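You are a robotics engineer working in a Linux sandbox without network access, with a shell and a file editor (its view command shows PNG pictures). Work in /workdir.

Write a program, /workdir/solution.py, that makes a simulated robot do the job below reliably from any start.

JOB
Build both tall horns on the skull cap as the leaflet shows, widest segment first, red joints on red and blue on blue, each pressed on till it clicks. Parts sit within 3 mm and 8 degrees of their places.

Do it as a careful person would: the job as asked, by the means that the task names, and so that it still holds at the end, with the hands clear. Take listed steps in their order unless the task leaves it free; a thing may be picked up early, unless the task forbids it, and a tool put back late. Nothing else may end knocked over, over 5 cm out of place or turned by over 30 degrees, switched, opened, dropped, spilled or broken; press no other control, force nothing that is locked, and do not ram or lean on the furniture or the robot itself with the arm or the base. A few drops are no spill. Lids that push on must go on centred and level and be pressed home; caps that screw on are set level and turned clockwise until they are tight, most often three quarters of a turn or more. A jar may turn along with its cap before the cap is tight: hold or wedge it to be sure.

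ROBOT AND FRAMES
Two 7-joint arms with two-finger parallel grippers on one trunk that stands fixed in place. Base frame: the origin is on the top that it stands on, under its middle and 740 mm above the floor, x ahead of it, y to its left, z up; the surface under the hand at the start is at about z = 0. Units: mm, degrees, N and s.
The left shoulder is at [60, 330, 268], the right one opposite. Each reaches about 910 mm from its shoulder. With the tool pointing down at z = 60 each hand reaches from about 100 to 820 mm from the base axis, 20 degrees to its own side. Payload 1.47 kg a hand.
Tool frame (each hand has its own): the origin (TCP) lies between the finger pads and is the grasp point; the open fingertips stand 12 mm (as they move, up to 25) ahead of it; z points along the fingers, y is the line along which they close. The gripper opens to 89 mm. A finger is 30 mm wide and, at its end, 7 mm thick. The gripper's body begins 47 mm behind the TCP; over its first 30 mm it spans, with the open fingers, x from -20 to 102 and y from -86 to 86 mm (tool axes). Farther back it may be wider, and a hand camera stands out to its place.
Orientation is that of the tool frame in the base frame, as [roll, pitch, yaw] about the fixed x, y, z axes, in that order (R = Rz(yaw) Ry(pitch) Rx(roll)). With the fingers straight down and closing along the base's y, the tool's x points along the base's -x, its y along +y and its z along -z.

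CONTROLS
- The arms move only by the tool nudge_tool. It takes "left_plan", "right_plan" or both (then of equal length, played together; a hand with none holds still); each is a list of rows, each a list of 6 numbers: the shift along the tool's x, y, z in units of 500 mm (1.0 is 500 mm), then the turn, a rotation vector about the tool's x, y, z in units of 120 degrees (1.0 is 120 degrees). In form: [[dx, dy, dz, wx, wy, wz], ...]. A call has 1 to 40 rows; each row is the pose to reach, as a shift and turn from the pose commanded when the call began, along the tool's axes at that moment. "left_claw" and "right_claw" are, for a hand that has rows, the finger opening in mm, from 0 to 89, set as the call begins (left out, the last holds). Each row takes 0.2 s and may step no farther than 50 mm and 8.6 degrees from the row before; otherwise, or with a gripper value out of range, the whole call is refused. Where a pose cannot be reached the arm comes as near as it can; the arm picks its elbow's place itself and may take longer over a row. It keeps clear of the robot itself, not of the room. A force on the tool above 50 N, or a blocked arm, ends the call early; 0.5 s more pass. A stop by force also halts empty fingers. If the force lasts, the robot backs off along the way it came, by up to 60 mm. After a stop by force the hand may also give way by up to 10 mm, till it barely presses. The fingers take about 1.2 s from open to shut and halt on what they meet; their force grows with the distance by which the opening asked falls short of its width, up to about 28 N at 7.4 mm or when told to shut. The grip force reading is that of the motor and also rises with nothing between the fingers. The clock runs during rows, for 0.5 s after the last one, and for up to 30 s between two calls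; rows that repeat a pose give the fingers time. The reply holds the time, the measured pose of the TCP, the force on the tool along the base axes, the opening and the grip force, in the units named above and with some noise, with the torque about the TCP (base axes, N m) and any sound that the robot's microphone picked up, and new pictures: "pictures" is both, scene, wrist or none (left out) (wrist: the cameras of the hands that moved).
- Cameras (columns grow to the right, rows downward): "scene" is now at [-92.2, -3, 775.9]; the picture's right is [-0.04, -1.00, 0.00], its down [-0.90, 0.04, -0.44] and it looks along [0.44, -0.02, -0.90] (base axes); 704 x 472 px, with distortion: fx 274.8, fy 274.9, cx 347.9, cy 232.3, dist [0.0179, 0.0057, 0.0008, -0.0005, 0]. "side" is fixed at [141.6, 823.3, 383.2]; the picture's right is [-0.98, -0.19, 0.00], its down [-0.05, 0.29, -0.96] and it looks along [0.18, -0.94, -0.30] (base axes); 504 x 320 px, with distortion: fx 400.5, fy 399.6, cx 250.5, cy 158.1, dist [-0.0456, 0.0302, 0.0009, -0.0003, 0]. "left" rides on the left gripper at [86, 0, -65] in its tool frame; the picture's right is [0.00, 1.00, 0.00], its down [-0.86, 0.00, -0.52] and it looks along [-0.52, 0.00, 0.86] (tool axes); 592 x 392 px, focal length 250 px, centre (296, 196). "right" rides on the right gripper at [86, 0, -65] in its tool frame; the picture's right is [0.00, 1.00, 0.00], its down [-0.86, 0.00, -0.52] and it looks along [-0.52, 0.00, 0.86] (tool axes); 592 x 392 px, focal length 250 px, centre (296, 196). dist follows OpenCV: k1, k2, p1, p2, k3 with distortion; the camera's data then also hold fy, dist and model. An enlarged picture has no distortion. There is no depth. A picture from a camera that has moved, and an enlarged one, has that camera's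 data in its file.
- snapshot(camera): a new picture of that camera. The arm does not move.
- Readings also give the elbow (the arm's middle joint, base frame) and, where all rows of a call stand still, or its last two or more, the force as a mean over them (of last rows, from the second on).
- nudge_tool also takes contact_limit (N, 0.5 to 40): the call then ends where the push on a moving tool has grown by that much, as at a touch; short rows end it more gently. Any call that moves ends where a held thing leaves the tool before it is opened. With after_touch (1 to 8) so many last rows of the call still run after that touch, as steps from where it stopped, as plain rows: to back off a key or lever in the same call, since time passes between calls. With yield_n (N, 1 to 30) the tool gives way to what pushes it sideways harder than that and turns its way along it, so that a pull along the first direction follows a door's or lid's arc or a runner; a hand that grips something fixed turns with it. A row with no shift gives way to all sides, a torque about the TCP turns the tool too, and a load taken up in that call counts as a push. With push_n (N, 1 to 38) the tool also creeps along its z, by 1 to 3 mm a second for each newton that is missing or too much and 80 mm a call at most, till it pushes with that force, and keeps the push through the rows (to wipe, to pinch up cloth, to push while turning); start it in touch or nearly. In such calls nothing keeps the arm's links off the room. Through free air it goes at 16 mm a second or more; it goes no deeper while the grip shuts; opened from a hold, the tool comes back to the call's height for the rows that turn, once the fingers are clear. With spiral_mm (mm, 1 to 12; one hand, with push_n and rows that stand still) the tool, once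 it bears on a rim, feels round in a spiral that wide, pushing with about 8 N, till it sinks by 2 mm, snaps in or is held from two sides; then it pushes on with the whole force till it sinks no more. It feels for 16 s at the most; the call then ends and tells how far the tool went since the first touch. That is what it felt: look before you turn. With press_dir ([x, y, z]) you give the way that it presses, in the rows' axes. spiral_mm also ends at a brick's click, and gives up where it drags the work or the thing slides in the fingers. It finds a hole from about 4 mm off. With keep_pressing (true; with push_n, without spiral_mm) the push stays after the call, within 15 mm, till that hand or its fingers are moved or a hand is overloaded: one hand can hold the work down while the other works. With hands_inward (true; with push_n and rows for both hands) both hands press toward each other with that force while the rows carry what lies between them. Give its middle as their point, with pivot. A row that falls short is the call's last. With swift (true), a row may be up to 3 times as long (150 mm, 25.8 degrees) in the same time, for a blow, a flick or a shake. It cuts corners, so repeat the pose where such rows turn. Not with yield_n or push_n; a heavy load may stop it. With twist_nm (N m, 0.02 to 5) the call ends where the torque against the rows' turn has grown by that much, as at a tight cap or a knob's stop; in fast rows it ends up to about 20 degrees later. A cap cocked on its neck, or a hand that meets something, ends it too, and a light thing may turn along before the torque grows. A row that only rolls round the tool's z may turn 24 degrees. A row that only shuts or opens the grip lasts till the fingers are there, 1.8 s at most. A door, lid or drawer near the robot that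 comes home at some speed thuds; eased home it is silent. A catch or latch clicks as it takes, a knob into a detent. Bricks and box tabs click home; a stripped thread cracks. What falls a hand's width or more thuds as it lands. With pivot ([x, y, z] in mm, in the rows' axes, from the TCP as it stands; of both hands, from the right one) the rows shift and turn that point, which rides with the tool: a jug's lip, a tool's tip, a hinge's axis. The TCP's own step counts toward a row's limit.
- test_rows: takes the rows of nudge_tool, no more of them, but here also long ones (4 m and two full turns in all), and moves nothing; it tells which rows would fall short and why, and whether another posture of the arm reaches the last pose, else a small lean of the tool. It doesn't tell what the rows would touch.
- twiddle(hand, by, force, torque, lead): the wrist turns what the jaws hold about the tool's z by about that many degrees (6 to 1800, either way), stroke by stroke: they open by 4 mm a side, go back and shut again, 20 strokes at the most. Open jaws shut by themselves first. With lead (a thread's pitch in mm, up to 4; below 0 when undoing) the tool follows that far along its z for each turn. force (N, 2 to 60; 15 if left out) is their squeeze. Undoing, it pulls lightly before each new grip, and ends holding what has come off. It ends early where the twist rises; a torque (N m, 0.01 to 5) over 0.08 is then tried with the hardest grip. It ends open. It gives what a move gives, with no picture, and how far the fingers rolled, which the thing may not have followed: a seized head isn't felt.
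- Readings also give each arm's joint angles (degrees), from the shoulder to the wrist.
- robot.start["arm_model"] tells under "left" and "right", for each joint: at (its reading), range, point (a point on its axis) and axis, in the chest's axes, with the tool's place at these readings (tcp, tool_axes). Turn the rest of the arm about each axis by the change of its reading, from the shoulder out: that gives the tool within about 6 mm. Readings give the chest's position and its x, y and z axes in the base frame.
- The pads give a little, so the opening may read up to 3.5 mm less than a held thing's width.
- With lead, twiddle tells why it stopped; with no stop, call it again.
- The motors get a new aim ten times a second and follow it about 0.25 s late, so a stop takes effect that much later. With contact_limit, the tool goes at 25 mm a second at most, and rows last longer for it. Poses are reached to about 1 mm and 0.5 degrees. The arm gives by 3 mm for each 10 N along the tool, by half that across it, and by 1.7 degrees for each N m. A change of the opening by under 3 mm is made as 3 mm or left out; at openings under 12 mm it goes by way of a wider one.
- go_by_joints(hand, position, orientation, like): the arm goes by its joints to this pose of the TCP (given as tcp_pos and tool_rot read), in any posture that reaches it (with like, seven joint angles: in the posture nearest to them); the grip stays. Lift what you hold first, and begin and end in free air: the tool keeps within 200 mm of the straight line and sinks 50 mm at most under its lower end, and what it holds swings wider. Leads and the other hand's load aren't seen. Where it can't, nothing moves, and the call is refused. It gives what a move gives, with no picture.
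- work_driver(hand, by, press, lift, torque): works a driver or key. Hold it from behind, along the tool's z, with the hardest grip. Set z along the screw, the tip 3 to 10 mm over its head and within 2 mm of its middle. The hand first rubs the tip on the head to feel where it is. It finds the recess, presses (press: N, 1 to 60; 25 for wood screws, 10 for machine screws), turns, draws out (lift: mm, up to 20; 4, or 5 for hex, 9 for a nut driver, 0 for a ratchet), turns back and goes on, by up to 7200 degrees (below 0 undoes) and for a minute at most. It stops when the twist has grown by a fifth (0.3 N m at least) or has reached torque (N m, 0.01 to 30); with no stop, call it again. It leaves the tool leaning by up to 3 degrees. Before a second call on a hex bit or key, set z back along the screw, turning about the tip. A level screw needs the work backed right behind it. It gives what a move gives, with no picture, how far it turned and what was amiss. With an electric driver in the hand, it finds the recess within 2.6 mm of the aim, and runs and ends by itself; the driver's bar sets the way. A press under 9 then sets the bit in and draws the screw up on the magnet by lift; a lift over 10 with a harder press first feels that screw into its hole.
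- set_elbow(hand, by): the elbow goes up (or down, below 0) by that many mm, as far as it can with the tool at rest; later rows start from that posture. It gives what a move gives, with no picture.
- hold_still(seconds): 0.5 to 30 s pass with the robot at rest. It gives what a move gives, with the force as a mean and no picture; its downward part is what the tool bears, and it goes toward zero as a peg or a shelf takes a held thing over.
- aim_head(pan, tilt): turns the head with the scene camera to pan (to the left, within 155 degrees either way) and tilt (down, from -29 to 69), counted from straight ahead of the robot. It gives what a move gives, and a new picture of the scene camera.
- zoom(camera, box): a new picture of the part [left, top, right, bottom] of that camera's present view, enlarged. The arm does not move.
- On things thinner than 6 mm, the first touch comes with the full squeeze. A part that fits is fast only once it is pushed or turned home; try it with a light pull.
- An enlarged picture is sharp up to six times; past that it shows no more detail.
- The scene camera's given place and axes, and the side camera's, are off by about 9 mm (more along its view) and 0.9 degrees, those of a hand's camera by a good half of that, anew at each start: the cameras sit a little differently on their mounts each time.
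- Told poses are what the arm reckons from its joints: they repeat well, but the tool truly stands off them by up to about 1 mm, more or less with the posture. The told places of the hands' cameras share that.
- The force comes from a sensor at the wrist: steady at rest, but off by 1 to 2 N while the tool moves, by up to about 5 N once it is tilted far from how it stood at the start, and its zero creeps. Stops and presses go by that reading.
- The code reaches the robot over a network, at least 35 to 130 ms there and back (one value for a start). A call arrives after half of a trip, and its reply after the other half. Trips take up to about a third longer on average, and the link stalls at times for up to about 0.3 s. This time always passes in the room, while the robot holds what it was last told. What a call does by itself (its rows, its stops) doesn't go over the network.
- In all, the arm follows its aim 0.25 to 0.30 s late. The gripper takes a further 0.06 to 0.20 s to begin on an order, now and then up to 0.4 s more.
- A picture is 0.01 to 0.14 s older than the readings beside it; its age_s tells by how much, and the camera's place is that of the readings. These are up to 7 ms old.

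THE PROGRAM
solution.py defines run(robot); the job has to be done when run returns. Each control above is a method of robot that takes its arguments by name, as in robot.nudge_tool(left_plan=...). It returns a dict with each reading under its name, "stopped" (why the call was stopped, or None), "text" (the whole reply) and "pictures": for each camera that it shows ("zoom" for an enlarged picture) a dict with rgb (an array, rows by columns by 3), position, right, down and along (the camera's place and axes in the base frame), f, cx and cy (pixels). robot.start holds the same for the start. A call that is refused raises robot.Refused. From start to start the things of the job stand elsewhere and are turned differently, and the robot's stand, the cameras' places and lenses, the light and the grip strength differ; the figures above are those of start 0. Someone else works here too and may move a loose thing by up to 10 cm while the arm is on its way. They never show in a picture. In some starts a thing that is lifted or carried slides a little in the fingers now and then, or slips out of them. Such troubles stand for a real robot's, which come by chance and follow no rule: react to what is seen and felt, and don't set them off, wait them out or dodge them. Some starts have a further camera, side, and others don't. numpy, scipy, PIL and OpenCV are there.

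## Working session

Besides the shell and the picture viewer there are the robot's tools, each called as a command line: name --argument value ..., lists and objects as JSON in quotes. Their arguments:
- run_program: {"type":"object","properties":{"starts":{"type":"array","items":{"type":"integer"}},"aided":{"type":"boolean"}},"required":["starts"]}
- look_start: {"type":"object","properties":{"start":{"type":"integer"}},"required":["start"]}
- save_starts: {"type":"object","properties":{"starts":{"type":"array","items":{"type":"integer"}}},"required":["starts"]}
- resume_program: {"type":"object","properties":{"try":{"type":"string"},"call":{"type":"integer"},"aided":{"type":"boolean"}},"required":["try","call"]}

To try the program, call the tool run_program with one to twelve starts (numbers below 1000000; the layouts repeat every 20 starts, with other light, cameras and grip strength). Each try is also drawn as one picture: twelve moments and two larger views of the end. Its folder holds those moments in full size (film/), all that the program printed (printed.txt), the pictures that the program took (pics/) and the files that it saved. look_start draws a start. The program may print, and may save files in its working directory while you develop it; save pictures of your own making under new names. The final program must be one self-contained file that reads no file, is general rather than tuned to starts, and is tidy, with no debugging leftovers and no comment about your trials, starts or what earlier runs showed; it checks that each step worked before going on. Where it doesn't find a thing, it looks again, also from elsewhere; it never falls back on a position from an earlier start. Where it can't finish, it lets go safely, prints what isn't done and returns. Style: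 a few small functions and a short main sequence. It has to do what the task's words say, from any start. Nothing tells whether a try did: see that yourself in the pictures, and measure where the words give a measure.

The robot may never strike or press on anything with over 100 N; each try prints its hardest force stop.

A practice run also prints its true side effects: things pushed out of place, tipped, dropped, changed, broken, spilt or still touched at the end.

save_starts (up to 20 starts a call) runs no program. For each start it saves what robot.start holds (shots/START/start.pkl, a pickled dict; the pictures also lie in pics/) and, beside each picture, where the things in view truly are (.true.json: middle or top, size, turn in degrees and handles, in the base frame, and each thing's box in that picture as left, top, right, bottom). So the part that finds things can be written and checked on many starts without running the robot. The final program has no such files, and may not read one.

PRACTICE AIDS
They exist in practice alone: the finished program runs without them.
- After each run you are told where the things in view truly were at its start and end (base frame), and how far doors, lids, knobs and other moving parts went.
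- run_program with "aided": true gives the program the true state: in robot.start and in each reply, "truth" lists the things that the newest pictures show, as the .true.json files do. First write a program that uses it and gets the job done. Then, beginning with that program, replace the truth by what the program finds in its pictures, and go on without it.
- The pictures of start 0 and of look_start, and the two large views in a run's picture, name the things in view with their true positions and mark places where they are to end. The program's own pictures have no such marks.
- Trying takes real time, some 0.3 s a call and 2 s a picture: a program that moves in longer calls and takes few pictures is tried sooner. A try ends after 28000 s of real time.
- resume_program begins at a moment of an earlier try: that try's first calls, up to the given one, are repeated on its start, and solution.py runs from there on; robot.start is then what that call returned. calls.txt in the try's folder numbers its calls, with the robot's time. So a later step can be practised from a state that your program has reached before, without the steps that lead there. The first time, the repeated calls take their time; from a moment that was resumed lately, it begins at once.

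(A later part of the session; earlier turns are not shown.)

```bash
cd /workdir && cat src/c_vision.py
```

```text
# ---------------------------------------------------------------- the parts and their pictures

AROUND = about(2, np.radians(np.arange(0, 360, 5)))[:, :, 0]
Patch = namedtuple("Patch", "middle radius sharpness round")


class Shape:
    """The slice of a horn between two levels, with the joint on top; without height, that joint alone.

    Its origin is the middle of its foot, and x points to the flat that keys its joints.
    """

    def __init__(self, colour, low, high):
        z = np.linspace(low * RISE, high * RISE, 60 * (high - low) + 1)
        t = z / (8 * RISE)
        spine = np.c_[58 * t - 7.38 * np.sin(2 * np.pi * t), colour * 46 * t * t, z]
        smooth = 1.25 + 23.8 * (1 - t) ** 0.7
        ribs = np.abs(np.sin(np.pi * z / 9)) ** 0.73 * np.interp(z, [90, 170, 195, 205], [0.072, 0.08, 0.045, -0.08])
        self.colour, self.level, self.pointed = colour, low, high == 8
        self.spine, self.radii = spine - spine[0], smooth * (1 + ribs)
        self.top, self.face, self.peg = self.spine[-1], min(smooth[-1], 24.1), 0.42 * smooth[-1]
        self.flat, self.peg_height = 0.61 * self.peg, 9 if high < 4 else 8
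        self.skin = self.spine[:, None] + self.radii[:, None, None] * AROUND
        self.middle = np.average(self.spine, 0, self.radii ** 2)

    def at(self, height):
        return np.array([np.interp(height, self.spine[:, 2], values) for values in self.spine.T])

    def holds(self, points, peg=True):
        z, local = points[..., 2], points - self.top
        x, y, r = (np.interp(z, self.spine[:, 2], values) for values in (*self.spine.T[:2], self.radii))
        body = (z > 0.12) & (z < self.top[2] - 0.12) & (np.hypot(points[..., 0] - x, points[..., 1] - y) < r - 0.12)
        below_top = self.peg_height - local[..., 2]
        return body | (peg and not self.pointed) & (local[..., 2] > 0) & (below_top > 0.12) & (local[..., 0] < self.flat - 0.12) & (
            norm(local[..., :2], axis=-1) < self.peg - 0.12 - np.maximum(CHAMFER - below_top, 0))

    def outline(self, eye):
        """Points and tangents of the body's outline."""
        height = self.spine[:, 2]
        slope = np.gradient(self.radii, height)[:, None] + np.gradient(self.spine, height, axis=0) @ AROUND.T
        normal = AROUND - slope[..., None] * UP
        grid = np.dstack([self.skin, normal, ((eye - self.skin) * normal).sum(-1)])
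        found = []
        for a, b in ((grid[:-1], grid[1:]), (grid[::2], np.roll(grid[::2], 1, 1))):
            a, b = (side[a[..., 6] * b[..., 6] < 0] for side in (a, b))
            graze = a + (b - a) * a[:, 6:] / (a[:, 6:] - b[:, 6:])
            found.append(np.c_[graze[:, :3], np.cross(graze[:, 3:6], eye - graze[:, :3])])
        found = np.concatenate(found)
        foot = np.c_[self.skin[0], np.cross(UP, AROUND)][(grid[0, :, 6] > 0) | (eye[2] < 0)]
        return np.r_[foot, found[~self.hides(found[:, :3], unit(found[:, :3] - eye))]]

    def rims(self):
        """Points and tangents of the joint's edges."""
        circle = np.c_[AROUND, np.cross(UP, AROUND)]
        found = [circle * np.repeat([self.face, 1], 3)]
        for radius, z in ((self.peg, 0), (self.peg, self.peg_height - CHAMFER), (self.peg - CHAMFER, self.peg_height)):
            arc = circle[::2] * np.repeat([radius, 1], 3) + [0, 0, z, 0, 0, 0]
            found.append(arc[arc[:, 0] < self.flat])
            if z in (0, self.peg_height):
                half = 0.85 * np.sqrt(max(radius ** 2 - self.flat ** 2, 0))
                found.append([(self.flat, y, z, 0, 1, 0) for y in np.linspace(-half, half, int(10 * half) + 1)])
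        return np.concatenate(found) + np.r_[self.top, 0, 0, 0]

    def tipped(self, tilt, toward):
        """Its pose on a floor at z = 0, with its middle over the origin, when tilted toward an azimuth of its own."""
        pose = upright((0, 0, 0), toward) @ frame(turn=(0, tilt, 0)) @ upright((0, 0, 0), -toward)
        points = np.r_[self.skin[::4].reshape(-1, 3), self.skin[-1] if self.pointed else self.rims()[:, :3]]
        pose[:3, 3] = np.r_[-carry(pose, self.middle)[:2], -carry(pose, points)[:, 2].min()]
        return pose

    def toppled(self):
        """The poses in which it can lie."""
        for toward in range(0, 360, 30):
            poses = [self.tipped(tilt, toward) for tilt in range(60, 186, 3)]
            heights = [carry(pose, self.middle)[2] for pose in poses]
            yield from (poses[i] for i in argrelmin(np.array(heights))[0])

    def hides(self, points, directions):
        return self.holds(points[:, None] + directions[:, None] * np.arange(0.6, 50, 0.9)[:, None]).any(1)

    def edges(self, eye):
        """The edge points seen from the eye, and for each the direction across its edge."""
        found = np.concatenate(([self.outline(eye)] if self.top[2] else []) + ([] if self.pointed else [self.rims()]))
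        sight = unit(eye - found[:, :3])
        seen = ~self.hides(found[:, :3], sight)
        return found[seen, :3], unit(np.cross(found[:, 3:], sight))[seen]


def contrast_of(change, colour):
    """How much a change of colour stands out; shading counts less than hue."""
    level = colour + 25
    shade = change.sum(2, keepdims=True) / level.sum(2, keepdims=True)
    return np.hypot(1.7 * shade[..., 0], 2.5 * norm(change - shade * level, axis=2) / level.mean(2))


class Picture:
    """An enlarged picture and the pose of its camera (x right, y down, z along the view)."""

    def __init__(self, data, camera):
        self.rgb = cv2.GaussianBlur(cv2.medianBlur(data["rgb"], 5).astype(np.float32), (0, 0), 0.8)
        self.f, self.middle = data["f"], np.array([data["cx"], data["cy"]]) - 0.5
        self.camera, self.size = camera, np.array(self.rgb.shape[1::-1])

    def project(self, points):
        local = carry(inv(self.camera), points)
        return local[..., :2] / local[..., 2:] * self.f + self.middle

    def on_level(self, pixels, z):
        rays = np.c_[(pixels - self.middle) / self.f, np.ones(len(pixels))] @ self.camera[:3, :3].T
        return place(self.camera) + rays * (z - self.camera[2, 3]) / rays[:, 2:]

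    def colours(self, points):
        u, v = np.moveaxis(self.project(points).astype(np.float32), -1, 0)
        return cv2.remap(self.rgb, u, v, cv2.INTER_LINEAR, borderMode=cv2.BORDER_REPLICATE)

    def edges_near(self, points, across, reach):
        """How far from each point, within reach, an edge lies, and how distinct it is (0 to 1)."""
        step = 0.6 * norm(points.mean(0) - place(self.camera)) / self.f
        count = int(max(reach / step, 3)) + 3
        offsets = step * np.arange(-count, count + 1)
        profile = self.colours(points[:, None] + across[:, None] * offsets[:, None])
        contrast = contrast_of(profile[:, 4:] - profile[:, :-4], profile[:, 2:-2])
        inner, before, after = contrast[:, 1:-1], contrast[:, :-2], contrast[:, 2:]
        peaks = np.where((inner > before) & (inner >= after), inner, 0)
        at = np.arange(len(points)), (peaks ** 0.75 * np.exp(-0.7 * np.linspace(-1, 1, 2 * count - 5) ** 2)).argmax(1)
        between = 0.5 * (after - before) / np.maximum(2 * inner - before - after, 1e-6)
        inside = (np.abs(2 * self.project(points) - self.size) < self.size - 10).all(1)
        return offsets[3:-3][at[1]] + step * between[at].clip(-1, 1), inside * peaks[at] ** 2 / (peaks[at] ** 2 + 0.06 ** 2)


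def fit(shape, guess, pictures, spread, reaches=(3, 2, 1.2, 0.7, 0.5)):
    """The pose that lays the shape's edges on those of the pictures, and how well they then match (0 to 1).

    The spread tells how far the guess may be off, along and about each axis of the cameras' frame of reference.
    """
    axes = np.kron(np.eye(2), guess[:3, :3]) / np.c_[list(spread)]
    pose, stiffness = guess, axes.T @ axes
    for reach in reaches:
        rows = []
        for picture in pictures:
            points, across = shape.edges(carry(inv(pose), place(picture.camera)))
            found = picture.edges_near(carry(pose, points), across @ pose[:3, :3].T, reach)
            rows.append(np.c_[across, np.radians(np.cross(points, across)), np.transpose(found)])
        slopes, offsets, strength = np.split(np.concatenate(rows), [6, 7], 1)
        drift, step = inv(guess) @ pose, np.zeros((6, 1))
        pull = stiffness @ np.r_[place(drift), turn_of(drift)][:, None]
        for width in (1, 0.5, 0.3, 0.3):
            weights = strength / (1 + ((offsets - slopes @ step) / (width * reach)) ** 2)
            step = np.linalg.solve(slopes.T @ (weights * slopes) + stiffness, slopes.T @ (weights * offsets) - pull)
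        pose = pose @ frame(*step.reshape(2, 3))
    return pose, weights.mean()


def patches(picture, colour, z):
    """Each sharp, solid patch of a colour, taken to lie at height z."""
    pixel = norm(picture.on_level(picture.size[None] / 2, z) - place(picture.camera)) / picture.f
    tint = np.log(picture.rgb + 12) @ np.float32(TINTS[colour])
    if colour == OCHRE:
        tint = cv2.morphologyEx(tint, cv2.MORPH_TOPHAT, np.ones((int(32 / pixel),) * 2))
    slope = np.hypot(*np.gradient(tint))
    found = []
    for threshold in np.geomspace(0.08, 1.0, 16):
        for contour in cv2.findContours(np.uint8(tint > threshold), cv2.RETR_LIST, cv2.CHAIN_APPROX_NONE)[0]:
            pixels = contour[:, 0]
            if len(pixels) < 20 / pixel or pixels.min() == 0 or (pixels == picture.size - 1).any():
                continue
            rim = np.float32(picture.on_level(pixels, z)[:, :2])
            area, x, y = (cv2.moments(rim)[key] for key in ("m00", "m10", "m01"))
            least = max(150 if colour == OCHRE else 40, 0.83 * cv2.contourArea(cv2.convexHull(rim)))
            if least < area < 2500 and tint[tuple(np.int32(pixels.mean(0))[::-1])] > threshold:
                radius, sharpness = np.sqrt(area / np.pi), np.percentile(slope[pixels[:, 1], pixels[:, 0]], 25)
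                found.append(Patch(np.array([x / area, y / area, z]), radius + pixel / 2, sharpness,
                                   radius > max(7, 0.85 * cv2.minEnclosingCircle(rim)[1])))
    return found


def clear_patches(pictures, colour, z):
    """The patches that the pictures show; of those that overlap, the clearest."""
    found, kept = [patch for picture in pictures for patch in patches(picture, colour, z)], []
    for patch in sorted(found, key=lambda patch: -patch.sharpness * patch.radius):
        if patch.sharpness > 0.008 and all(norm(patch.middle - o.middle) > max(patch.radius, o.radius) for o in kept):
            kept.append(patch)
    return kept


def edge_maps(picture, scale):
    """For each of eight directions, how near an edge across it lies to each pixel of the picture, scaled down."""
    small = cv2.resize(picture.rgb, None, fx=scale, fy=scale, interpolation=cv2.INTER_AREA)
    down, right = np.gradient(small, axis=(0, 1))
    contrast = np.array([contrast_of(2 * (right * np.cos(a) + down * np.sin(a)), small) for a in np.arange(8) * np.pi / 8])
    strength = np.float32(contrast ** 2 / (contrast ** 2 + 0.25 ** 2))
    return np.array([cv2.GaussianBlur(one, (0, 0), 1) for one in (strength - np.roll(strength, 4, 0)).clip(0)])


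def recognise(shape, poses, picture, spread, reach=32):
    """The best fit of a shape that lies in one of the poses, shifted along the floor by up to reach."""
    pixel = apart(poses[0], picture.camera) / picture.f
    maps = np.pad(edge_maps(picture, pixel), ((0, 0), (2 * reach,) * 2, (2 * reach,) * 2))
    windows = sliding_window_view(maps, (2 * reach + 1,) * 2, (1, 2))
    guesses = []
    for pose in poses:
        points, across = shape.edges(carry(inv(pose), place(picture.camera)))
        pixels = picture.project(carry(pose, points))
        du, dv = (picture.project(carry(pose, points + across)) - pixels).T
        u, v = np.int32((pixels + 0.5) * pixel + reach).clip(0, np.array(windows.shape[2:0:-1]) - 1).T
        scores = windows[np.int32(np.round(np.arctan2(dv, du) * 8 / np.pi)) % 8, v, u].mean(0)
        shift = (np.array(np.unravel_index(scores.argmax(), scores.shape)[::-1]) - reach) / pixel
        middle = carry(pose, shape.middle)
        guesses.append((scores.max(), frame(picture.on_level(picture.project(middle[None]) + shift, middle[2])[0] - middle) @ pose))
    guesses.sort(key=lambda guess: -guess[0])
    tries = [fit(shape, guess, [picture], spread, (3, 2, 1.2, 0.8)) for _, guess in guesses[:12]]
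    return fit(shape, max(tries, key=lambda found: found[1])[0], [picture], spread, (1.2, 0.7, 0.5))
```

```bash
cd /workdir && cat src/d_site.py
```

```text
# ---------------------------------------------------------------- finding things

# How far the pose of a part may be off: one that stands on a known level, and any other.
STANDING, LYING = (5, 5, 0.5, 0.3, 0.3, 15), (5, 5, 1.5, 8, 8, 15)
CLEAR_MATCH, GOOD_MATCH, POOR_MATCH = 0.47, 0.34, 0.2
HOVER = 80
# The tool's yaw, pitch and roll, and where the cap then lies in its camera's frame.
CAP_VIEWS = [(90, 0, 0, 0, 0, 260), (90, 20, 0, 0, 0, 180), (180, 0, 0, 60, -30, 180), (180, 0, 0, -60, -30, 180),
             (180, 15, 20, 0, 0, 200), (180, 15, -20, 0, 0, 200), (-90, 0, 0, 0, 0, 180)]


def part_shape(colour, level):
    return Shape(colour, level, level + 1 if level < TIP else 8)


def on_cap(colour, level):
    """Where the foot of a part belongs, in the cap's frame."""
    return upright((0, -colour * JOINT_SPACING / 2, 0), -90 * colour) @ frame(Shape(colour, 0, level).top)


def between(red, blue):
    """The pose midway between two joints, with y toward the red one."""
    dx, dy, _ = red - blue
    return upright((red + blue) / 2, np.degrees(np.arctan2(-dx, dy)))


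def turned(rests, point, floors, step=15):
    """Resting poses at a point on each floor, turned every way."""
    return [upright((*point[:2], z), yaw) @ rest for z in floors for rest in rests for yaw in range(0, 360, step)]


class Site:
    """What is known about the board: the cap, the horns built so far and the loose parts."""

    def __init__(self, robot):
        self.robot, self.room = robot, Room()
        right, left = self.hands = [Hand(robot, side, self.room) for side in ("right", "left")]
        right.other, left.other = left, right
        data = robot.aim_head(pan=0, tilt=64)["pictures"]["scene"]
        camera = np.r_[np.transpose([data[key] for key in ("right", "down", "along", "position")]), [[0, 0, 0, 1]]]
        self.head, self.correction = Picture(data, camera), camera
        self.board, self.cap, self.centre, self.vacated = 10.0, None, None, None
        self.built, self.tried = {RED: 0, BLUE: 0}, Counter()

    def park(self):
        for hand in sorted(self.hands, key=lambda hand: -distances(hand.read("joint angles")[None], PARKS).min()):
            hand.park()

    def seat(self, colour, level):
        return self.cap @ on_cap(colour, level)

    def survey(self):
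        """The head camera's pictures of the board, with the arms out of the way."""
        self.park()
        tiles = []
        for side in (1, -1):
            corners = self.head.project(np.array([(x, side * y, 30) for x in (80, 510) for y in (-50, 500)]))
            box = np.r_[corners.min(0), corners.max(0)].clip(0, np.tile(self.head.size, 2)).astype(int).tolist()
            tiles.append(Picture(self.robot.zoom(camera="scene", box=box)["pictures"]["zoom"], self.correction))
        return tiles

    def loose_parts(self):
        """Surveys the loose parts' patches of colour and notes them as obstacles."""
        tiles, seen, z = self.survey(), {}, self.board + RISE
        horns = [place(self.seat(colour, level)) for colour, built in self.built.items() for level in range(built + 1 + (built > TIP))]
        eye = place(self.correction)
        taken = [eye + (point - eye) * (eye[2] - z) / (eye[2] - point[2]) for point in horns]
        for tint in (RED, BLUE, OCHRE):
            seen[tint] = [patch for patch in clear_patches(tiles, tint, z) if patch.sharpness > 0.04
                          and all(norm(patch.middle - point) > (25 if tint else 35) for point in taken)]
            taken += [patch.middle for patch in seen[tint] if patch.round]
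        self.room.things = {("loose", *patch.middle): (*patch.middle[:2], patch.radius + 8, z + (9 if tint and patch.round else 27))
                            for tint in TINTS for patch in seen[tint]}
        self.note_horns()
        return seen

    def note_horns(self):
        for y in (-45, 0, 45):
            self.room.things["cap", y] = *carry(self.cap, np.array([0, y, 0]))[:2], 70, self.board + 23
        for colour, built in self.built.items():
            self.room.things[colour, -1] = *place(self.seat(colour, 0))[:2], 30, self.cap[2, 3] + 9
            for level in range(built):
                shape = part_shape(colour, level)
                x, y, z = carry(self.seat(colour, level), shape.top / 2)
                self.room.things[colour, level] = x, y, shape.radii[0] + 8, z + shape.top[2] / 2 + 9

    def note_part(self, shape, pose):
        """Notes the part that is being worked on, in place of its patches."""
        for name in {name for point in carry(pose, shape.spine[::20]) for name in self.room.near(point, 20)}:
            del self.room.things[name]
        middle, skin = carry(pose, shape.top / 2), carry(pose, shape.skin)
        self.room.things["part"] = *middle[:2], norm(skin[..., :2] - middle[:2], axis=-1).max(), skin[..., 2].max() + 9
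        self.note_horns()

    def free_spots(self, rest):
        """Poses for setting a part down on either side of the board, as far from the other things as may be."""
        spots = []
        for side in (1, -1):
            points = [carry(self.centre, np.array([x, side * y, 0])) for x in (50, 90, 10, -30) for y in (210, 260, 170, 310)]
            enough = np.clip(max(map(self.room.space_at, points)) - 10, 38, 55)
            for point in [point for point in points if self.room.space_at(point) > enough][:3]:
                spots += turned([rest], point, [self.board], 30)
        return spots

    def assign(self, options, opening, hands=None):
        """Chooses a hand and one of the options, each a list of straight paths, and parks the other arm out of the way.

        A choice that has been made before for the same part gives way to the others.
        """
        best, choice, known = np.inf, None, {}
        for (option, paths), hand, park in product(options.items(), hands or self.hands, range(len(PARKS))):
            first = paths[0][0]
            cost = norm(place(first) - hand.arm.shoulder) / 3 + 500 * norm(first[:2, 2]) + 15 * park + 90 * self.tried[hand, option]
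            for path in paths:
                key = hand, park, path[0].tobytes()
                if cost < best and key not in known:
                    q, clearance = hand.stations(path, opening, hand.other.balls(PARKS[park]))
                    known[key] = awkwardness(q, clearance).min(initial=np.inf, where=clearance > 6)
                cost += known.get(key, 0)
            if cost < best:
                best, choice = cost, (hand, option, park)
        if not choice:
            raise NoRoom("no hand has room there")
        hand, option, park = choice
        self.tried[hand, option] += 1
        hand.other.park(park)
        return hand, option

    def view(self, point, half=50, height=HOVER):
        """A picture of a point from above, by whichever hand gets there best."""
        options = {(yaw, pitch): [[backed(pointing_down(point, yaw, pitch), height)]]
                   for pitch, yaw in product((0, 15, -20), range(0, 360, 45))}
        hand, option = self.assign(options, 89)
        hand.open_to(89)
        hand.travel(options[option][0], 89)
        return hand.look(point, half)

    def bare_joints(self):
        """The places of the red and the blue joint that are to be built on next, in the cap's frame."""
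        return [place(on_cap(colour, level)) for colour, level in self.built.items()]

    def sight_joints(self, pictures):
        """Those joints as the pictures show them."""
        joints = self.bare_joints()
        seen = [clear_patches(pictures, colour, self.board + JOINT_HEIGHT + joint[2]) for colour, joint in zip(self.built, joints)]
        sizes = [norm(np.subtract(*joints))] + [Shape(colour, level, level).face for colour, level in self.built.items()]
        pairs = [(np.abs(np.subtract(sizes, (norm(red.middle - blue.middle), red.radius, blue.radius))).sum(), red, blue)
                 for red, blue in product(*seen) if red.round and blue.round]
        misfit, red, blue = min(pairs, key=lambda pair: pair[0], default=(np.inf, None, None))
        note("sighted", misfit)
        if misfit > 14:
            raise Trouble("the skull cap is not in sight")
        return red.middle, blue.middle

    def measure_joint(self, colour, picture):
        """The pose of a horn's bare joint."""
        level = self.built[colour]
        seat = self.seat(colour, level)
        found, match = fit(Shape(colour, level, level), seat, [picture], (5, 5, 0.2, 0.3, 0.3, 2), (5, 3, 2, 1.2, 0.7, 0.5))
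        note("joint", place(inv(seat) @ found), turn_of(inv(seat) @ found), match)
        if match < GOOD_MATCH or apart(found, seat) > 8:
            raise Trouble("the joint is not where it was")
        return upright(place(found), yaw_of(found))

    def follow_cap(self):
        """Finds the cap anew by its horns' bare joints, in case that it has been moved."""
        known, joints = self.cap, between(*self.bare_joints())
        try:
            self.cap = between(*self.sight_joints(self.survey())) @ inv(joints)
            self.note_horns()
            measured = [self.measure_joint(colour, self.view(place(self.seat(colour, level)))) for colour, level in self.built.items()]
            self.cap = between(*map(place, measured)) @ inv(joints)
            self.cap[2, 3] = known[2, 3]
        except Trouble:
            self.cap = known
        note("follow", place(inv(known) @ self.cap), yaw_of(inv(known) @ self.cap))
        self.note_horns()

    def calibrate(self, hand):
        """Looks at the cap's joints from several sides to find both the cap and the place of the hand's camera."""
        sights = []
        hand.other.park()
        hand.open_to(89)
        for yaw, pitch, roll, *middle in CAP_VIEWS:
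            pose = pointing_down((0, 0, 0), yaw * hand.arm.inboard, pitch, roll)
            pose[:3, 3] = place(self.cap) - carry(pose @ hand.mount, np.array(middle))
            if hand.stations([pose], 89, hand.other.balls())[1].max(initial=0) < 10:
                continue
            hand.travel([pose], 89)
            for colour in (RED, BLUE):
                joint, seat = Shape(colour, 0, 0), self.seat(colour, 0)
                picture = hand.look(place(seat), 48)
                eye = place(picture.camera)
                for patch in sorted(clear_patches([picture], colour, seat[2, 3]), key=lambda patch: -patch.radius)[:1]:
                    seat[:3, 3] = eye + (patch.middle - eye) * joint.face / patch.radius
                    found, match = fit(joint, seat, [picture], (5, 5, 10, 0.3, 0.3, 5))
                    if match > GOOD_MATCH:
                        sights.append((hand.pose, colour, carry(inv(picture.camera), place(found))))

        def solved(x):
            return hand.mount @ frame(x[:3], x[3:6]), self.cap @ upright(x[6:9], x[9])

        def misses(x):
            mount, cap = solved(x)
            offsets = [(carry(inv(tool @ mount) @ cap, place(on_cap(colour, 0))) - seen, unit(seen)) for tool, colour, seen in sights]
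            return np.r_[np.ravel([offset - 0.7 * ray * (offset @ ray) for offset, ray in offsets]), x[:3] / 100, x[3:6] / 10]

        x = least_squares(misses, np.zeros(10), loss="soft_l1", f_scale=0.3).x
        agreed = (np.abs(misses(x)[:-6]).reshape(-1, 3).max(1) < 1).sum()
        note("calibrated", x, len(sights), agreed, np.abs(misses(x)).max())
        if agreed < max(9, len(sights) - 3):
            raise Trouble(f"the {hand.side} hand's views of the cap disagree")
        hand.mount, self.cap = solved(x)

    def correct_head(self, tolerance):
        """Sets the head camera's place right by the cap."""
        red, blue = self.sight_joints(self.survey())
        note("head off", place(between(red, blue)) - place(self.cap))
        if apart(between(red, blue), self.cap) > tolerance:
            raise Trouble("the skull cap has been moved")
        self.correction = self.cap @ inv(between(red, blue)) @ self.correction
        self.correction[:3, 3] += (JOINT_SPACING / norm(red - blue) - 1) * (place(self.correction) - place(self.cap))

    def find_cap(self):
        """Finds the cap with the head camera, then with a hand's, and sets all three cameras' places right by it."""
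        self.cap = between(*self.sight_joints(self.survey()))
        self.loose_parts()
        self.cap = between(*self.sight_joints([self.view(place(self.cap), 115, 170)]))
        self.correct_head(90)
        seen = self.loose_parts()
        points = np.array([patch.middle for patch in seen[RED] + seen[BLUE] if patch.round] + [place(self.cap)])
        self.room.widen(points[:, 1], 128)
        self.room.far = points[:, 0].max() + 52
        for hand in self.hands:
            self.calibrate(hand)
        self.board, self.centre = self.cap[2, 3] - JOINT_HEIGHT, self.cap
        self.correct_head(25)

    def sightings(self, shape):
        """Places where a part may be, the likeliest first: by the head camera, then by the hands' cameras."""
        def doubt(patch):
            if shape.pointed:
                return abs(patch.radius - 14) + 20 * (carry(inv(self.centre), patch.middle)[1] * shape.colour > 0)
            return abs(patch.radius - shape.face) if patch.round else 1.6

        def likeliest(found):
            return sorted([patch for patch in found if abs(carry(inv(self.centre), patch.middle)[1]) < 410], key=doubt)

        tints = (OCHRE, shape.colour) if shape.pointed else (shape.colour,)
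        for count in (1, 3, 8):
            seen = self.loose_parts()
            yield from likeliest([patch for tint in tints for patch in seen[tint]])[:count]
        for x, y in product((-70, 90), (-160, -290, 160, 290)):
            point = carry(self.centre, np.array([x, y * shape.colour, RISE - JOINT_HEIGHT]))
            with suppress(Trouble):
                yield from likeliest(clear_patches([self.view(point, 110, 170)], tints[0], point[2]))[:1]

    def identify(self, shape, picture, point):
        """The pose of a part near a point, standing or toppled; None unless it matches better than the parts most like it."""
        pose, match = recognise(shape, turned([shape.tipped(0, 0)], point, [self.board]), picture, STANDING)
        if match < CLEAR_MATCH:
            others = [recognise(shape, turned([shape.tipped(0, 0)], point, [0]), picture, STANDING),
                      recognise(shape, turned(list(shape.toppled()), point, [self.board, 0]), picture, LYING)]
            pose, match = max([(pose, match)] + [(found, 0.9 * score) for found, score in others], key=lambda found: found[1])
        alike = [(-shape.colour, TIP)] if shape.pointed else [(shape.colour, level) for level in range(TIP) if abs(level - shape.level) == 1]
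        rivals = [recognise(rival, turned([rival.tipped(0, 0)], carry(pose, shape.middle), [self.board]), picture, STANDING, 10)[1]
                  for rival in starmap(part_shape, alike)]
        note("locate", point, place(pose), yaw_of(pose), tilt_of(pose), match, np.array(rivals) * 100, truth=(shape, pose))
        return pose if match > max(GOOD_MATCH, *rivals) else None

    def locate(self, shape):
        """The pose of a loose part; one that has been lifted before may have been left on its peg."""
        if self.vacated is not None:
            seat = self.seat(shape.colour, shape.level)
            picture = self.view(carry(seat, shape.top))
            pose, match = recognise(shape, [raised(seat, z) for z in (1, 4, 7)], picture, LYING, 8)
            note("on peg?", place(inv(seat) @ pose), match)
            if match > CLEAR_MATCH:
                return pose
        for sighting in self.sightings(shape):
            with suppress(Trouble):
                pose = self.identify(shape, self.view(sighting.middle), sighting.middle)
                if pose is not None:
                    return pose
        raise Trouble("it is not to be found")
```

```bash
cd /workdir && cat src/e_task.py; cat dev/log.py
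```

```text
# ---------------------------------------------------------------- the job

# What comes nearest to the floor when the tool is slanted: the fingertips, the camera and the gripper's back.
TOOL_CORNERS = np.array([(15, 0, FINGERTIPS), (-15, 0, FINGERTIPS), (106, 0, -51), (-66, 0, -110)])


def opening_for(shape):
    return 2 * shape.radii[0] + 16


def upright_grips(shape, highest):
    """Poses of a standing part in the tool frame, by the tool's slant: the pads lie along its lean, low on its flanks."""
    grips = {}
    for (slant, toward), side in product([(0, 0), *product((16, 28), range(0, 360, 45))], (1, -1)):
        z = (upright((0, 0, 0), toward) @ frame(turn=(0, 180 + slant, 0)))[:3, 2]
        y = side * unit(np.cross(shape.spine[60], z))
        tool = np.eye(4)
        tool[:3, :3] = np.c_[np.cross(y, z), y, z]
        height = 3.5 + np.abs(tool[2, :2]) @ [15, opening_for(shape) / 2 + 4]
        tool[:3, 3] = shape.at(height + 3) - 3 * UP
        if height < highest:
            grips[slant, toward, side] = inv(backed(tool, FINGERTIPS))
    return grips


def side_grips(shape, tilts, toward):
    """Grips on a toppled part's flanks that keep the hand off the floor both as it lies and as it is to be set down."""
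    grips, rests = {}, [shape.tipped(tilt, toward) for tilt in tilts]
    for tilt, turn in product(range(int(min(tilts)) - 30, int(max(tilts)) + 31, 3), (0, 180)):
        part = shape.tipped(tilt, toward)
        tool = pointing_down(carry(part, shape.at(min(shape.top[2] / 2, 20))), toward + turn)
        for depth, aside in product((9, 6, 4.5, 3), (0, 5, -5, 10, -10)):
            grip = inv(tool @ frame((aside, 0, depth - FINGERTIPS))) @ part
            if all(carry(rest @ inv(grip), TOOL_CORNERS)[:, 2].min() > 1.5 for rest in rests):
                grips.setdefault((tilt, turn), grip)
    return grips


def stands(site, part):
    return tilt_of(part)[0] < 2 and part[2, 3] < site.board + 5


def moves(site, shape, part):
    """Grips on a part and poses to take it to, the best first: its seat, else a free spot where it is easier to take."""
    tilt, toward = tilt_of(part)
    if stands(site, part):
        yield upright_grips(shape, 4 if shape.pointed else 17), [site.seat(shape.colour, shape.level)]
    if tilt < 30:
        yield upright_grips(shape, 17), site.free_spots(shape.tipped(0, 0))
        return
    overhang = shape.radii[0] - shape.middle @ upright((0, 0, 0), toward)[:3, 0]
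    rocking = np.degrees(np.arctan2(overhang, shape.middle[2]))     # let go at less than this tilt, it falls onto its foot
    for goal in (100, tilt) if tilt > 135 else (np.clip(tilt - 80, 0, 0.55 * rocking), 0.75 * rocking, tilt):
        yield side_grips(shape, (tilt, goal), toward), site.free_spots(shape.tipped(goal, toward))


def way_to_take(tool):
    return [backed(tool, HOVER), tool]


def way_to_put(tool):
    return [backed(raised(tool, 30), HOVER - 30), tool]


def choose_move(site, shape, part):
    """The hand, the grip and the goal of the best move that there is room for."""
    for _ in range(3):
        for grips, goals in moves(site, shape, part):
            options = {(way, n): [way_to_take(part @ inv(grip)), way_to_put(goal @ inv(grip))]
                       for (way, grip), (n, goal) in product(grips.items(), enumerate(goals))}
            with suppress(NoRoom):
                hand, (way, n) = site.assign(options, opening_for(shape))
                note("way", hand.side, way, place(goals[n]), tilt_of(goals[n]))
                return hand, grips[way], goals[n]
        site.room.make_do()
    raise NoRoom("no hand has room to take it")


def approach(hand, shape, part, grip):
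    """Brings the open fingers down round a part, measuring it on the way; returns its pose."""
    hand.open_to(opening_for(shape))
    hand.travel(way_to_take(part @ inv(grip)), opening_for(shape))
    pictures, above = [], FINGERTIPS - carry(grip, shape.skin)[..., 2].min() + 12
    for stage in ("high", "close", "between the fingers"):
        if stage != "high" and not hand.go(backed(part @ inv(grip), above), rest=2):
            raise Trouble("the fingers do not get to it")
        if stage == "between the fingers" and hand.touch(part @ inv(grip), 6) and apart(hand.pose, part @ inv(grip)) > 3:
            raise Trouble("the fingers meet something")
        pictures.append(hand.look(carry(part, shape.top / 2), 40))
        before, (part, match) = part, fit(shape, part, pictures, STANDING)
        last = fit(shape, part, pictures[-1:], STANDING, (0.5,))[1]
        note("pick", hand.side, stage, place(part), yaw_of(part), tilt_of(part), match, last, truth=(shape, part))
        if last < POOR_MATCH or apart(part, before) > 5:
            raise Trouble("it has been moved")
    return part


def pick(site, shape):
    """Finds a part and lifts it; returns the hand that holds it and where it is to go."""
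    part = site.locate(shape)
    site.note_part(shape, part)
    hand, planned, goal = choose_move(site, shape, part)
    part = approach(hand, shape, part, planned)
    grip = inv(hand.pose) @ part
    grip[1, 3] -= carry(grip @ inv(planned), FINGERTIPS * UP)[1]        # the jaws centre it
    hand.open_to(0)
    if not 2 * shape.radii[:70].min() - 4 < hand.read("width") < 2 * shape.radii.max() + 2:
        hand.open_to(opening_for(shape))
        raise Trouble("the fingers did not shut on it")
    hand.grip, site.vacated = grip, part
    del site.room.things["part"]
    hand.shift(HOVER * UP, step=20)
    check_grip(hand, shape)
    return hand, goal


def check_grip(hand, shape):
    """Measures the held part's pose in the fingers anew."""
    pictures = [hand.look(carry(hand.grip, shape.top / 2), 40, tool=np.eye(4))]
    firm = fit(shape, hand.grip, pictures, (1, 1, 0.2, 0.3, 0.3, 1))
    slid = fit(shape, hand.grip, pictures, (5,) * 6, (7, 5, 3, 2, 1.2, 0.7, 0.5))
    for found in (firm, slid):
        note("  in hand", place(inv(hand.grip) @ found[0]), turn_of(inv(hand.grip) @ found[0]), found[1], truth=(shape, hand.pose @ found[0]))
    grip, match = slid if slid[1] > 1.2 * firm[1] else firm
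    if match < POOR_MATCH:
        raise Trouble("it does not sit well in the fingers")
    hand.grip = grip


def tool_for(hand, spot, height=0):
    """The tool's pose that has the held part at a height over a spot."""
    return raised(spot @ inv(hand.grip), height)


def carry_over(hand, shape, spot):
    hand.travel(way_to_put(tool_for(hand, spot)), opening_for(shape))


def let_go(hand, shape):
    hand.grip = None
    hand.open_to(opening_for(shape))
    hand.go(backed(hand.pose, HOVER), step=20, rest=3)


def set_down(site, hand, shape, like):
    """Sets the held part down on a free spot, tilted like the given pose; where it finds no way to one, right below."""
    spots = site.free_spots(shape.tipped(*tilt_of(like)))
    options = {n: [way_to_put(tool_for(hand, spot))] for n, spot in enumerate(spots)}
    for _ in range(4):
        with suppress(NoRoom):
            spot = spots[site.assign(options, opening_for(shape), [hand])[1]]
            carry_over(hand, shape, spot)
            if hand.go(tool_for(hand, spot, 12), step=20, rest=2):
                break
    for _ in range(16):
        if hand.touch(raised(hand.pose, -25), 3):
            break
    site.note_part(shape, hand.pose @ hand.grip)
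    note("set down", place(hand.pose @ hand.grip), tilt_of(hand.pose @ hand.grip), hand.read("wrist_force"), truth=(shape, hand.pose @ hand.grip))
    let_go(hand, shape)


def set_on(site, hand, shape):
    """Slides the held part over its peg, presses it as hard as the grip allows and lets go; returns where it sits."""
    carry_over(hand, shape, site.seat(shape.colour, shape.level))
    check_grip(hand, shape)
    seat = site.measure_joint(shape.colour, hand.look(place(site.seat(shape.colour, shape.level)), 36))
    entered, stroke = (7.1, 26) if shape.pointed else (5.7, 9)      # a tip binds all the way, and creeps askew if pressed slowly
    for last in (False, False, True):
        hand.go(tool_for(hand, seat, 20), step=20, rest=2)
        check_grip(hand, shape)
        hand.go(tool_for(hand, seat, 13), rest=3)
        hand.snapped, rest_force, lowest = False, hand.read("wrist_force"), tool_for(hand, seat, -3)
        hand.touch(lowest, 4)
        note("touch", place(inv(seat) @ hand.pose @ hand.grip), hand.read("wrist_force") - rest_force)
        hand.press(lowest, 10, rest_force)
        note("eased", place(inv(seat) @ hand.pose @ hand.grip), hand.snapped)
        if last or hand.pose[2, 3] < tool_for(hand, seat, entered)[2, 3]:
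            hand.press(lowest, 43, rest_force, stroke)
            note("pressed", place(inv(seat) @ hand.pose @ hand.grip), hand.snapped)
            if hand.snapped or not shape.pointed and hand.pose[2, 3] < tool_for(hand, seat, 2)[2, 3]:
                let_go(hand, shape)
                return seat
    raise Trouble("it does not go over its peg")


def press_home(hand, shape, seat):
    """Presses a segment with the shut fingertips, as nearly over its socket as its own peg allows."""
    lean = shape.top * [1, 1, 0]
    on_peg = norm(lean) < shape.peg - 2
    spot = RISE * UP + (shape.peg_height * UP if on_peg else lean - unit(lean) * (shape.peg + 16.5))
    x, y, _ = seat[:3, :3] @ lean
    tool = max((pointing_down(carry(seat, spot + 23 * UP), np.degrees(np.arctan2(y, x)) + turn) for turn in (0, 180)),
               key=lambda tool: tool[:3, 0] @ hand.pose[:3, 0])
    hand.go(raised(tool, 22), claw=0, rest=5)
    rest_force = hand.read("wrist_force")
    hand.touch(raised(tool, -4), 3)
    hand.press(raised(tool, -5), 45, rest_force)
    note("pressed home", place(inv(tool) @ hand.pose), hand.snapped)
    hand.shift(50 * UP, step=20)
    hand.open_to(89)


def sits(shape, seat, picture):
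    found, match = fit(shape, seat, [picture], STANDING)
    note("sits", place(inv(seat) @ found), turn_of(inv(seat) @ found), match, truth=(shape, seat))
    return match > POOR_MATCH and apart(found, seat) < 3


def clear_hands(site, shape):
    """Lifts the hands off the work, and stands a part that is still held back on the board."""
    for hand in site.hands:
        if hand.grip is not None:
            hand.shift(40 * UP, step=20)
            set_down(site, hand, shape, site.vacated)
        else:
            hand.open_to(max(opening_for(shape), hand.read("width")))
            if hand.room.clearance(hand.balls(), hand.other.balls()) < 10:
                hand.go(backed(hand.pose, HOVER), step=20)


def bring(site, shape):
    """Gets a part onto its horn, beginning anew where a step goes wrong; returns the hand and the seat."""
    site.tried, site.vacated, failed = Counter(), None, False
    for _ in range(10):
        try:
            if failed:
                clear_hands(site, shape)
                site.follow_cap()
            hand, goal = pick(site, shape)
            if apart(goal, site.seat(shape.colour, shape.level)) < 1:
                return hand, set_on(site, hand, shape)
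            set_down(site, hand, shape, goal)
            site.vacated, failed = None, False
        except Trouble as trouble:
            print(f"{name_of(shape)}: {trouble}; beginning anew")
            note("TROUBLE", trouble)
            failed = True
    raise Trouble("it could not be brought to its place")


def add(site, shape):
    """Builds one part on."""
    note("PART", shape.level, shape.colour)
    hand, seat = bring(site, shape)
    for _ in range(3):
        if not hand.snapped:
            press_home(hand, shape, seat)
    if not hand.snapped:
        raise Trouble("it does not click")
    if not sits(shape, seat, hand.look(carry(seat, shape.top / 2), 42)):
        raise Trouble("it does not sit in its place")
    site.built[shape.colour] += 1
    site.note_horns()


def name_of(shape):
    return f"{NAMES[shape.colour]} " + ("tip" if shape.pointed else f"segment {shape.level + 1}")


def find_cap(site):
    for _ in range(3):
        with suppress(Trouble):
            return site.find_cap()
    site.find_cap()


def run(robot):
    to_do = [part_shape(colour, level) for level in range(TIP + 1) for colour in (RED, BLUE)]
    site = Site(robot)
    try:
        find_cap(site)
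        note("cap", place(site.cap), yaw_of(site.cap))
        while to_do:
            add(site, to_do[0])
            del to_do[0]
        print("Both horns are built; every part has clicked.")
    except (Trouble, robot.Refused) as trouble:
        print(f"Stopped at the {name_of(to_do[0])}: {trouble}. Not done: {', '.join(map(name_of, to_do))}.")
        with suppress(Trouble, robot.Refused):
            clear_hands(site, to_do[0])
    with suppress(Trouble, robot.Refused):
        site.park()


import pickle, time, json, traceback
np.set_printoptions(suppress=True,precision=1,linewidth=250,sign=' ')
ROBOT=None
def fmt(a):
    if isinstance(a,(float,np.floating)): return '%.2f'%a
    return str(a)
def note(*a,truth=None):
    t=''
    if truth and ROBOT.aided:
        shape,pose=truth
        T=[u for u in ROBOT.robot.snapshot(camera=ROBOT.side).get('truth',[]) if 'jointed' in u['name']] if 0 else [u for u in ROBOT.truth if 'jointed' in u['name']]
        c=carry(pose,shape.top/2+4*UP*(not shape.pointed))
        if T:
            u=min(T,key=lambda u:norm(u['centre']-c))
            t=f"| true {u['centre']} yaw err {(yaw_of(pose)-u['yaw']-180*(shape.colour<0)+180)%360-180:.1f} tilt {u.get('tilt')} z {u['foot_top_z']}"
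    line=' '.join(fmt(x) for x in a)+' '+t
    print(f'[{ROBOT.n}]',line,file=ROBOT.g,flush=True); print('   #',line,file=ROBOT.f,flush=True)
class Logged:
    def __init__(s, robot):
        s.robot=robot; s.start=robot.start; s.Refused=robot.Refused; s.n=0; s.f=open('log.txt','w'); s.g=open('notes.txt','w'); s.last=robot.start; s.truth=robot.start.get('truth'); s.aided=bool(s.truth); s.pics=[]
    def __getattr__(s,name):
        def call(**a):
            s.n+=1; side=s.side=a.get('hand') or ('left' if 'left_plan' in a or a.get('camera')=='left' else 'right')
            args={k:(np.round(np.array(v[-1])*[500,500,500,120,120,120],1).tolist()+[len(v)] if k.endswith('plan') else np.round(v,1).tolist() if isinstance(v,list) else v) for k,v in a.items()}
            try: r=getattr(s.robot,name)(**a)
            except s.Refused as e:
                s.n-=1; print('REFUSED',name,args,e,file=s.f,flush=True); raise
            if r.get('truth'): s.truth=r['truth']
            if name=='zoom':
                s.lastpic=r['pictures']['zoom']; s.lastpic['n']=s.n; print(s.n,name,args,file=s.f,flush=True); return r
            if name=='snapshot': return r
            s.last=r
            extra=[l for l in r['text'].split('\n') if not l.startswith(('left_','right_','clock','chest','head','left joints','right joints'))]
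            if any('thud' in l or 'left the' in l or 'blocked' in l for l in extra): print(f'[{s.n}] EVENT',extra,file=s.g,flush=True)
            if any('snap' in l for l in extra): print(f'[{s.n}] SNAP between',s.force,r[side+'_wrist_force'],file=s.g,flush=True)
            s.force=r[side+'_wrist_force']
            print(s.n,name,args,'->',r['clock'],r[side+'_tcp_pos'],r[side+'_tool_rot'],'F',r[side+'_wrist_force'],'M',r[side+'_moment'],'w',r[side+'_width'],'q',np.round(r[side+'_joint angles']).astype(int).tolist(),extra,file=s.f,flush=True)
            return r
        return call
_init=Picture.__init__
def _keep(self,data,camera):
    _init(self,data,camera)
    if ROBOT and 'n' in data: ROBOT.pics.append(dict(n=data['n'],f=data['f'],cx=data['cx'],cy=data['cy'],camera=camera.copy(),truth=ROBOT.truth,rgb=cv2.imencode('.jpg',data['rgb'][...,::-1],[1,96,cv2.IMWRITE_JPEG_SAMPLING_FACTOR,cv2.IMWRITE_JPEG_SAMPLING_FACTOR_444])[1]))
Picture.__init__=_keep
_run=run
def run(robot):
    global ROBOT
    ROBOT=Logged(robot)
    try: _run(ROBOT)
    finally:
        pickle.dump(ROBOT.pics,open('data.pkl','wb')); print('calls',ROBOT.n,'clock',ROBOT.last['clock'])
```

```bash
cd /workdir && ls runs | tail -12; grep -n -E "PART|TROUBLE|EVENT|way|locate|set down|follow" runs/054_start112/notes.txt | tail -60
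```

```text
050_start4
051_start4
052_start7
053_start3
054_start107
054_start108
054_start109
054_start110
054_start111
054_start112
054_start113
054_start2
135:[345] TROUBLE it slipped out of the fingers 
139:[358] follow [ 0.4  0.   0. ] -0.91 
141:[368] locate [ 300.8  155.6   36.7] [ 308.1  143.8    9.5] 145.98 [   0.   130.7] 0.44 [ 21.3  23.3] | true [305.0, 148.0, 26.0] yaw err -1.0 tilt 0 z [9.0, 44.0]
142:[368] way left (16, 225, 1) [ 267.7   52.6  136.7] [   0. -180.] 
158:[397] PART 3 1 
159:[403] locate [ 280.2 -218.3   36.7] [ 277.7 -204.6    9.5] -104.42 [   0.1  158.1] 0.53 [ 24.2  26.8] | true [279.0, -210.0, 26.0] yaw err -0.4 tilt 0 z [9.0, 44.0]
160:[403] way right (0, 0, -1) [265.6 -72.5 136.7] [   0. -180.] 
176:[433] PART 4 -1 
177:[440] locate [ 201.2  261.4   36.7] [ 192.5  250.2    9.3] 75.86 [   0.1  164.3] 0.69 [ 20.7  23.4] | true [196.0, 254.0, 26.0] yaw err -0.1 tilt 0 z [9.0, 44.0]
178:[440] way left (16, 270, -1) [ 272.9   65.   163.7] [   0. -180.] 
194:[470] PART 4 1 
195:[477] locate [ 368.5 -263.6   36.7] [ 365.3 -249.3    9.1] -105.34 [   0.1  154.7] 0.53 [ 20.6  17.5] | true [366.0, -255.0, 26.0] yaw err -0.3 tilt 0 z [9.0, 44.0]
196:[477] way right (0, 0, 1) [270.4 -85.  163.7] [   0. -180.] 
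212:[511] PART 5 -1 
213:[518] locate [ 362.3  144.8   36.7] [ 361.   131.8    9.4] 125.83 [   0.1  110.2] 0.53 [ 22.9] | true [361.0, 136.0, 26.0] yaw err -2.2 tilt 0 z [9.0, 44.0]
214:[518] way left (0, 0, 1) [ 279.6   77.3  190.7] [   0. -180.] 
230:[553] PART 5 1 
231:[560] locate [ 197.1 -281.3   36.7] [ 192.3 -269.6    9.4] -107.33 [   0.2 -176.1] 0.46 [ 22.2] | true [194.0, -274.0, 26.0] yaw err -0.3 tilt 0 z [9.0, 44.0]
232:[560] way right (28, 135, -1) [276.7 -97.6 190.7] [   0. -180.] 
248:[589] PART 6 -1 
249:[596] locate [ 280.6  182.5   36.7] [ 278.7  185.1    9.8] 56.76 [   0.1  111.7] 0.62 [ 44.6] | true [283.0, 183.0, 36.0] yaw err 1.8 tilt 0 z [9.0, 63.0]
250:[596] way left (0, 0, 1) [ 287.6   86.6  217.7] [   0. -180.] 
266:[626] PART 6 1 
267:[634] locate [ 197.9 -181.4   36.7] [ 195.4 -179.8    9.6] -95.98 [   0.2 -118.8] 0.65 [ 43.5] | true [201.0, -181.0, 36.0] yaw err -2.0 tilt 0 z [9.0, 63.0]
268:[636] way left (0, 0, 1) [ 284.5 -107.1  217.7] [   0. -180.] 
272:[647] EVENT ['stopped in row 5 (left hand): the held thing left the tool; the commanded pose is now the measured one']
273:[647] TROUBLE it slipped out of the fingers 
275:[652] follow [ 0. -0.  0.] 0.00 
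277:[662] locate [ 185.1 -226.3   36.7] [ 190.6 -231.7   19.2] 14.81 [ 115.4 -138. ] 0.36 [ 39.] | true [203.0, -254.0, 11.0] yaw err -7.2 tilt 119 z [-18.0, 40.0]
278:[669] locate [ 185.1 -226.3   36.7] [ 193.9 -235.4    9.7] 75.20 [  0.1  72.5] 0.44 [ 50.9] | true [203.0, -254.0, 11.0] yaw err 53.2 tilt 119 z [-18.0, 40.0]
279:[675] locate [ 185.2 -226.3   36.7] [ 190.5 -230.6   19.8] 21.74 [ 118.  -100.4] 0.48 [ 29.9] | true [203.0, -254.0, 11.0] yaw err -0.3 tilt 119 z [-18.0, 40.0]
280:[675] way right (84, 180) [ 307.3 -270.7   14. ] [  24.6 -100.4] 
286:[688] EVENT ['stopped (right hand): the held thing left the tool; the commanded pose is now the measured one']
287:[688] TROUBLE it slipped out of the fingers 
289:[692] follow [ 0. -0.  0.] 0.00 
291:[716] locate [ 175.6 -336.7   36.7] [ 156.1 -319.7   18.1] 30.52 [120.4 -99.1] 0.45 [ 16.] | true [173.0, -340.0, 11.0] yaw err -1.5 tilt 119 z [-18.0, 40.0]
292:[716] TROUBLE no hand has room to take it 
294:[719] follow [ 0. -0.  0.] 0.00 
296:[744] locate [ 186.8 -322.6   36.7] [ 156.9 -320.    21.1] 28.91 [ 124.1 -115. ] 0.38 [ 35.6] | true [173.0, -340.0, 11.0] yaw err -3.1 tilt 119 z [-18.0, 40.0]
297:[744] TROUBLE no hand has room to take it 
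299:[747] follow [ 0. -0.  0.] 0.00 
301:[769] locate [ 175.6 -333.8   36.7] [ 156.4 -319.6   18.2] 30.42 [120.5 -98.9] 0.45 [ 17.5] | true [173.0, -340.0, 11.0] yaw err -1.6 tilt 119 z [-18.0, 40.0]
302:[769] TROUBLE no hand has room to take it 
304:[772] follow [ 0. -0.  0.] 0.00 
306:[797] locate [ 187.1 -322.5   36.7] [ 156.4 -318.3   21.2] 32.52 [ 117.4 -100.8] 0.51 [ 34.3] | true [173.0, -340.0, 11.0] yaw err 0.5 tilt 119 z [-18.0, 40.0]
307:[797] TROUBLE no hand has room to take it 
309:[800] follow [ 0. -0.  0.] 0.00 
311:[810] locate [ 157.2 -306.2   36.7] [ 158.6 -317.4   21.2] 32.40 [ 118.3 -103. ] 0.53 [ 18.3] | true [173.0, -340.0, 11.0] yaw err 0.4 tilt 119 z [-18.0, 40.0]
312:[810] TROUBLE no hand has room to take it 
314:[814] follow [ 0. -0.  0.] 0.00 
316:[836] locate [ 319.4 -345.4   36.7] [ 282.  -362.6    9.7] 49.91 [  0.   72.1] 0.28 [ 28.3] | true [173.0, -340.0, 11.0] yaw err 17.9 tilt 119 z [-18.0, 40.0]
317:[842] locate [ 185.4 -342.2   36.7] [ 157.4 -319.6   21. ] 28.26 [ 121.7 -120.4] 0.36 [ 35.5] | true [173.0, -340.0, 11.0] yaw err -3.7 tilt 119 z [-18.0, 40.0]
318:[842] TROUBLE no hand has room to take it 
320:[845] follow [ 0. -0.  0.] 0.00 
322:[870] locate [ 175.7 -336.1   36.7] [ 156.4 -319.6   18.4] 30.58 [120.3 -99.7] 0.45 [ 15.3] | true [173.0, -340.0, 11.0] yaw err -1.4 tilt 119 z [-18.0, 40.0]
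323:[870] TROUBLE no hand has room to take it 
325:[873] follow [ 0. -0.  0.] 0.00 
327:[895] locate [ 355.7 -321.9   36.7] [ 389.1 -317.6   22.2] 156.35 [ 94.1 -31.6] 0.22 [ 10.9] | true [173.0, -340.0, 11.0] yaw err 124.3 tilt 119 z [-18.0, 40.0]
328:[903] locate [ 175.3 -334.    36.7] [ 159.1 -318.6   21.1] 28.49 [122.2 -90.3] 0.43 [ 18.1] | true [173.0, -340.0, 11.0] yaw err -3.5 tilt 119 z [-18.0, 40.0]
329:[903] TROUBLE no hand has room to take it 
```

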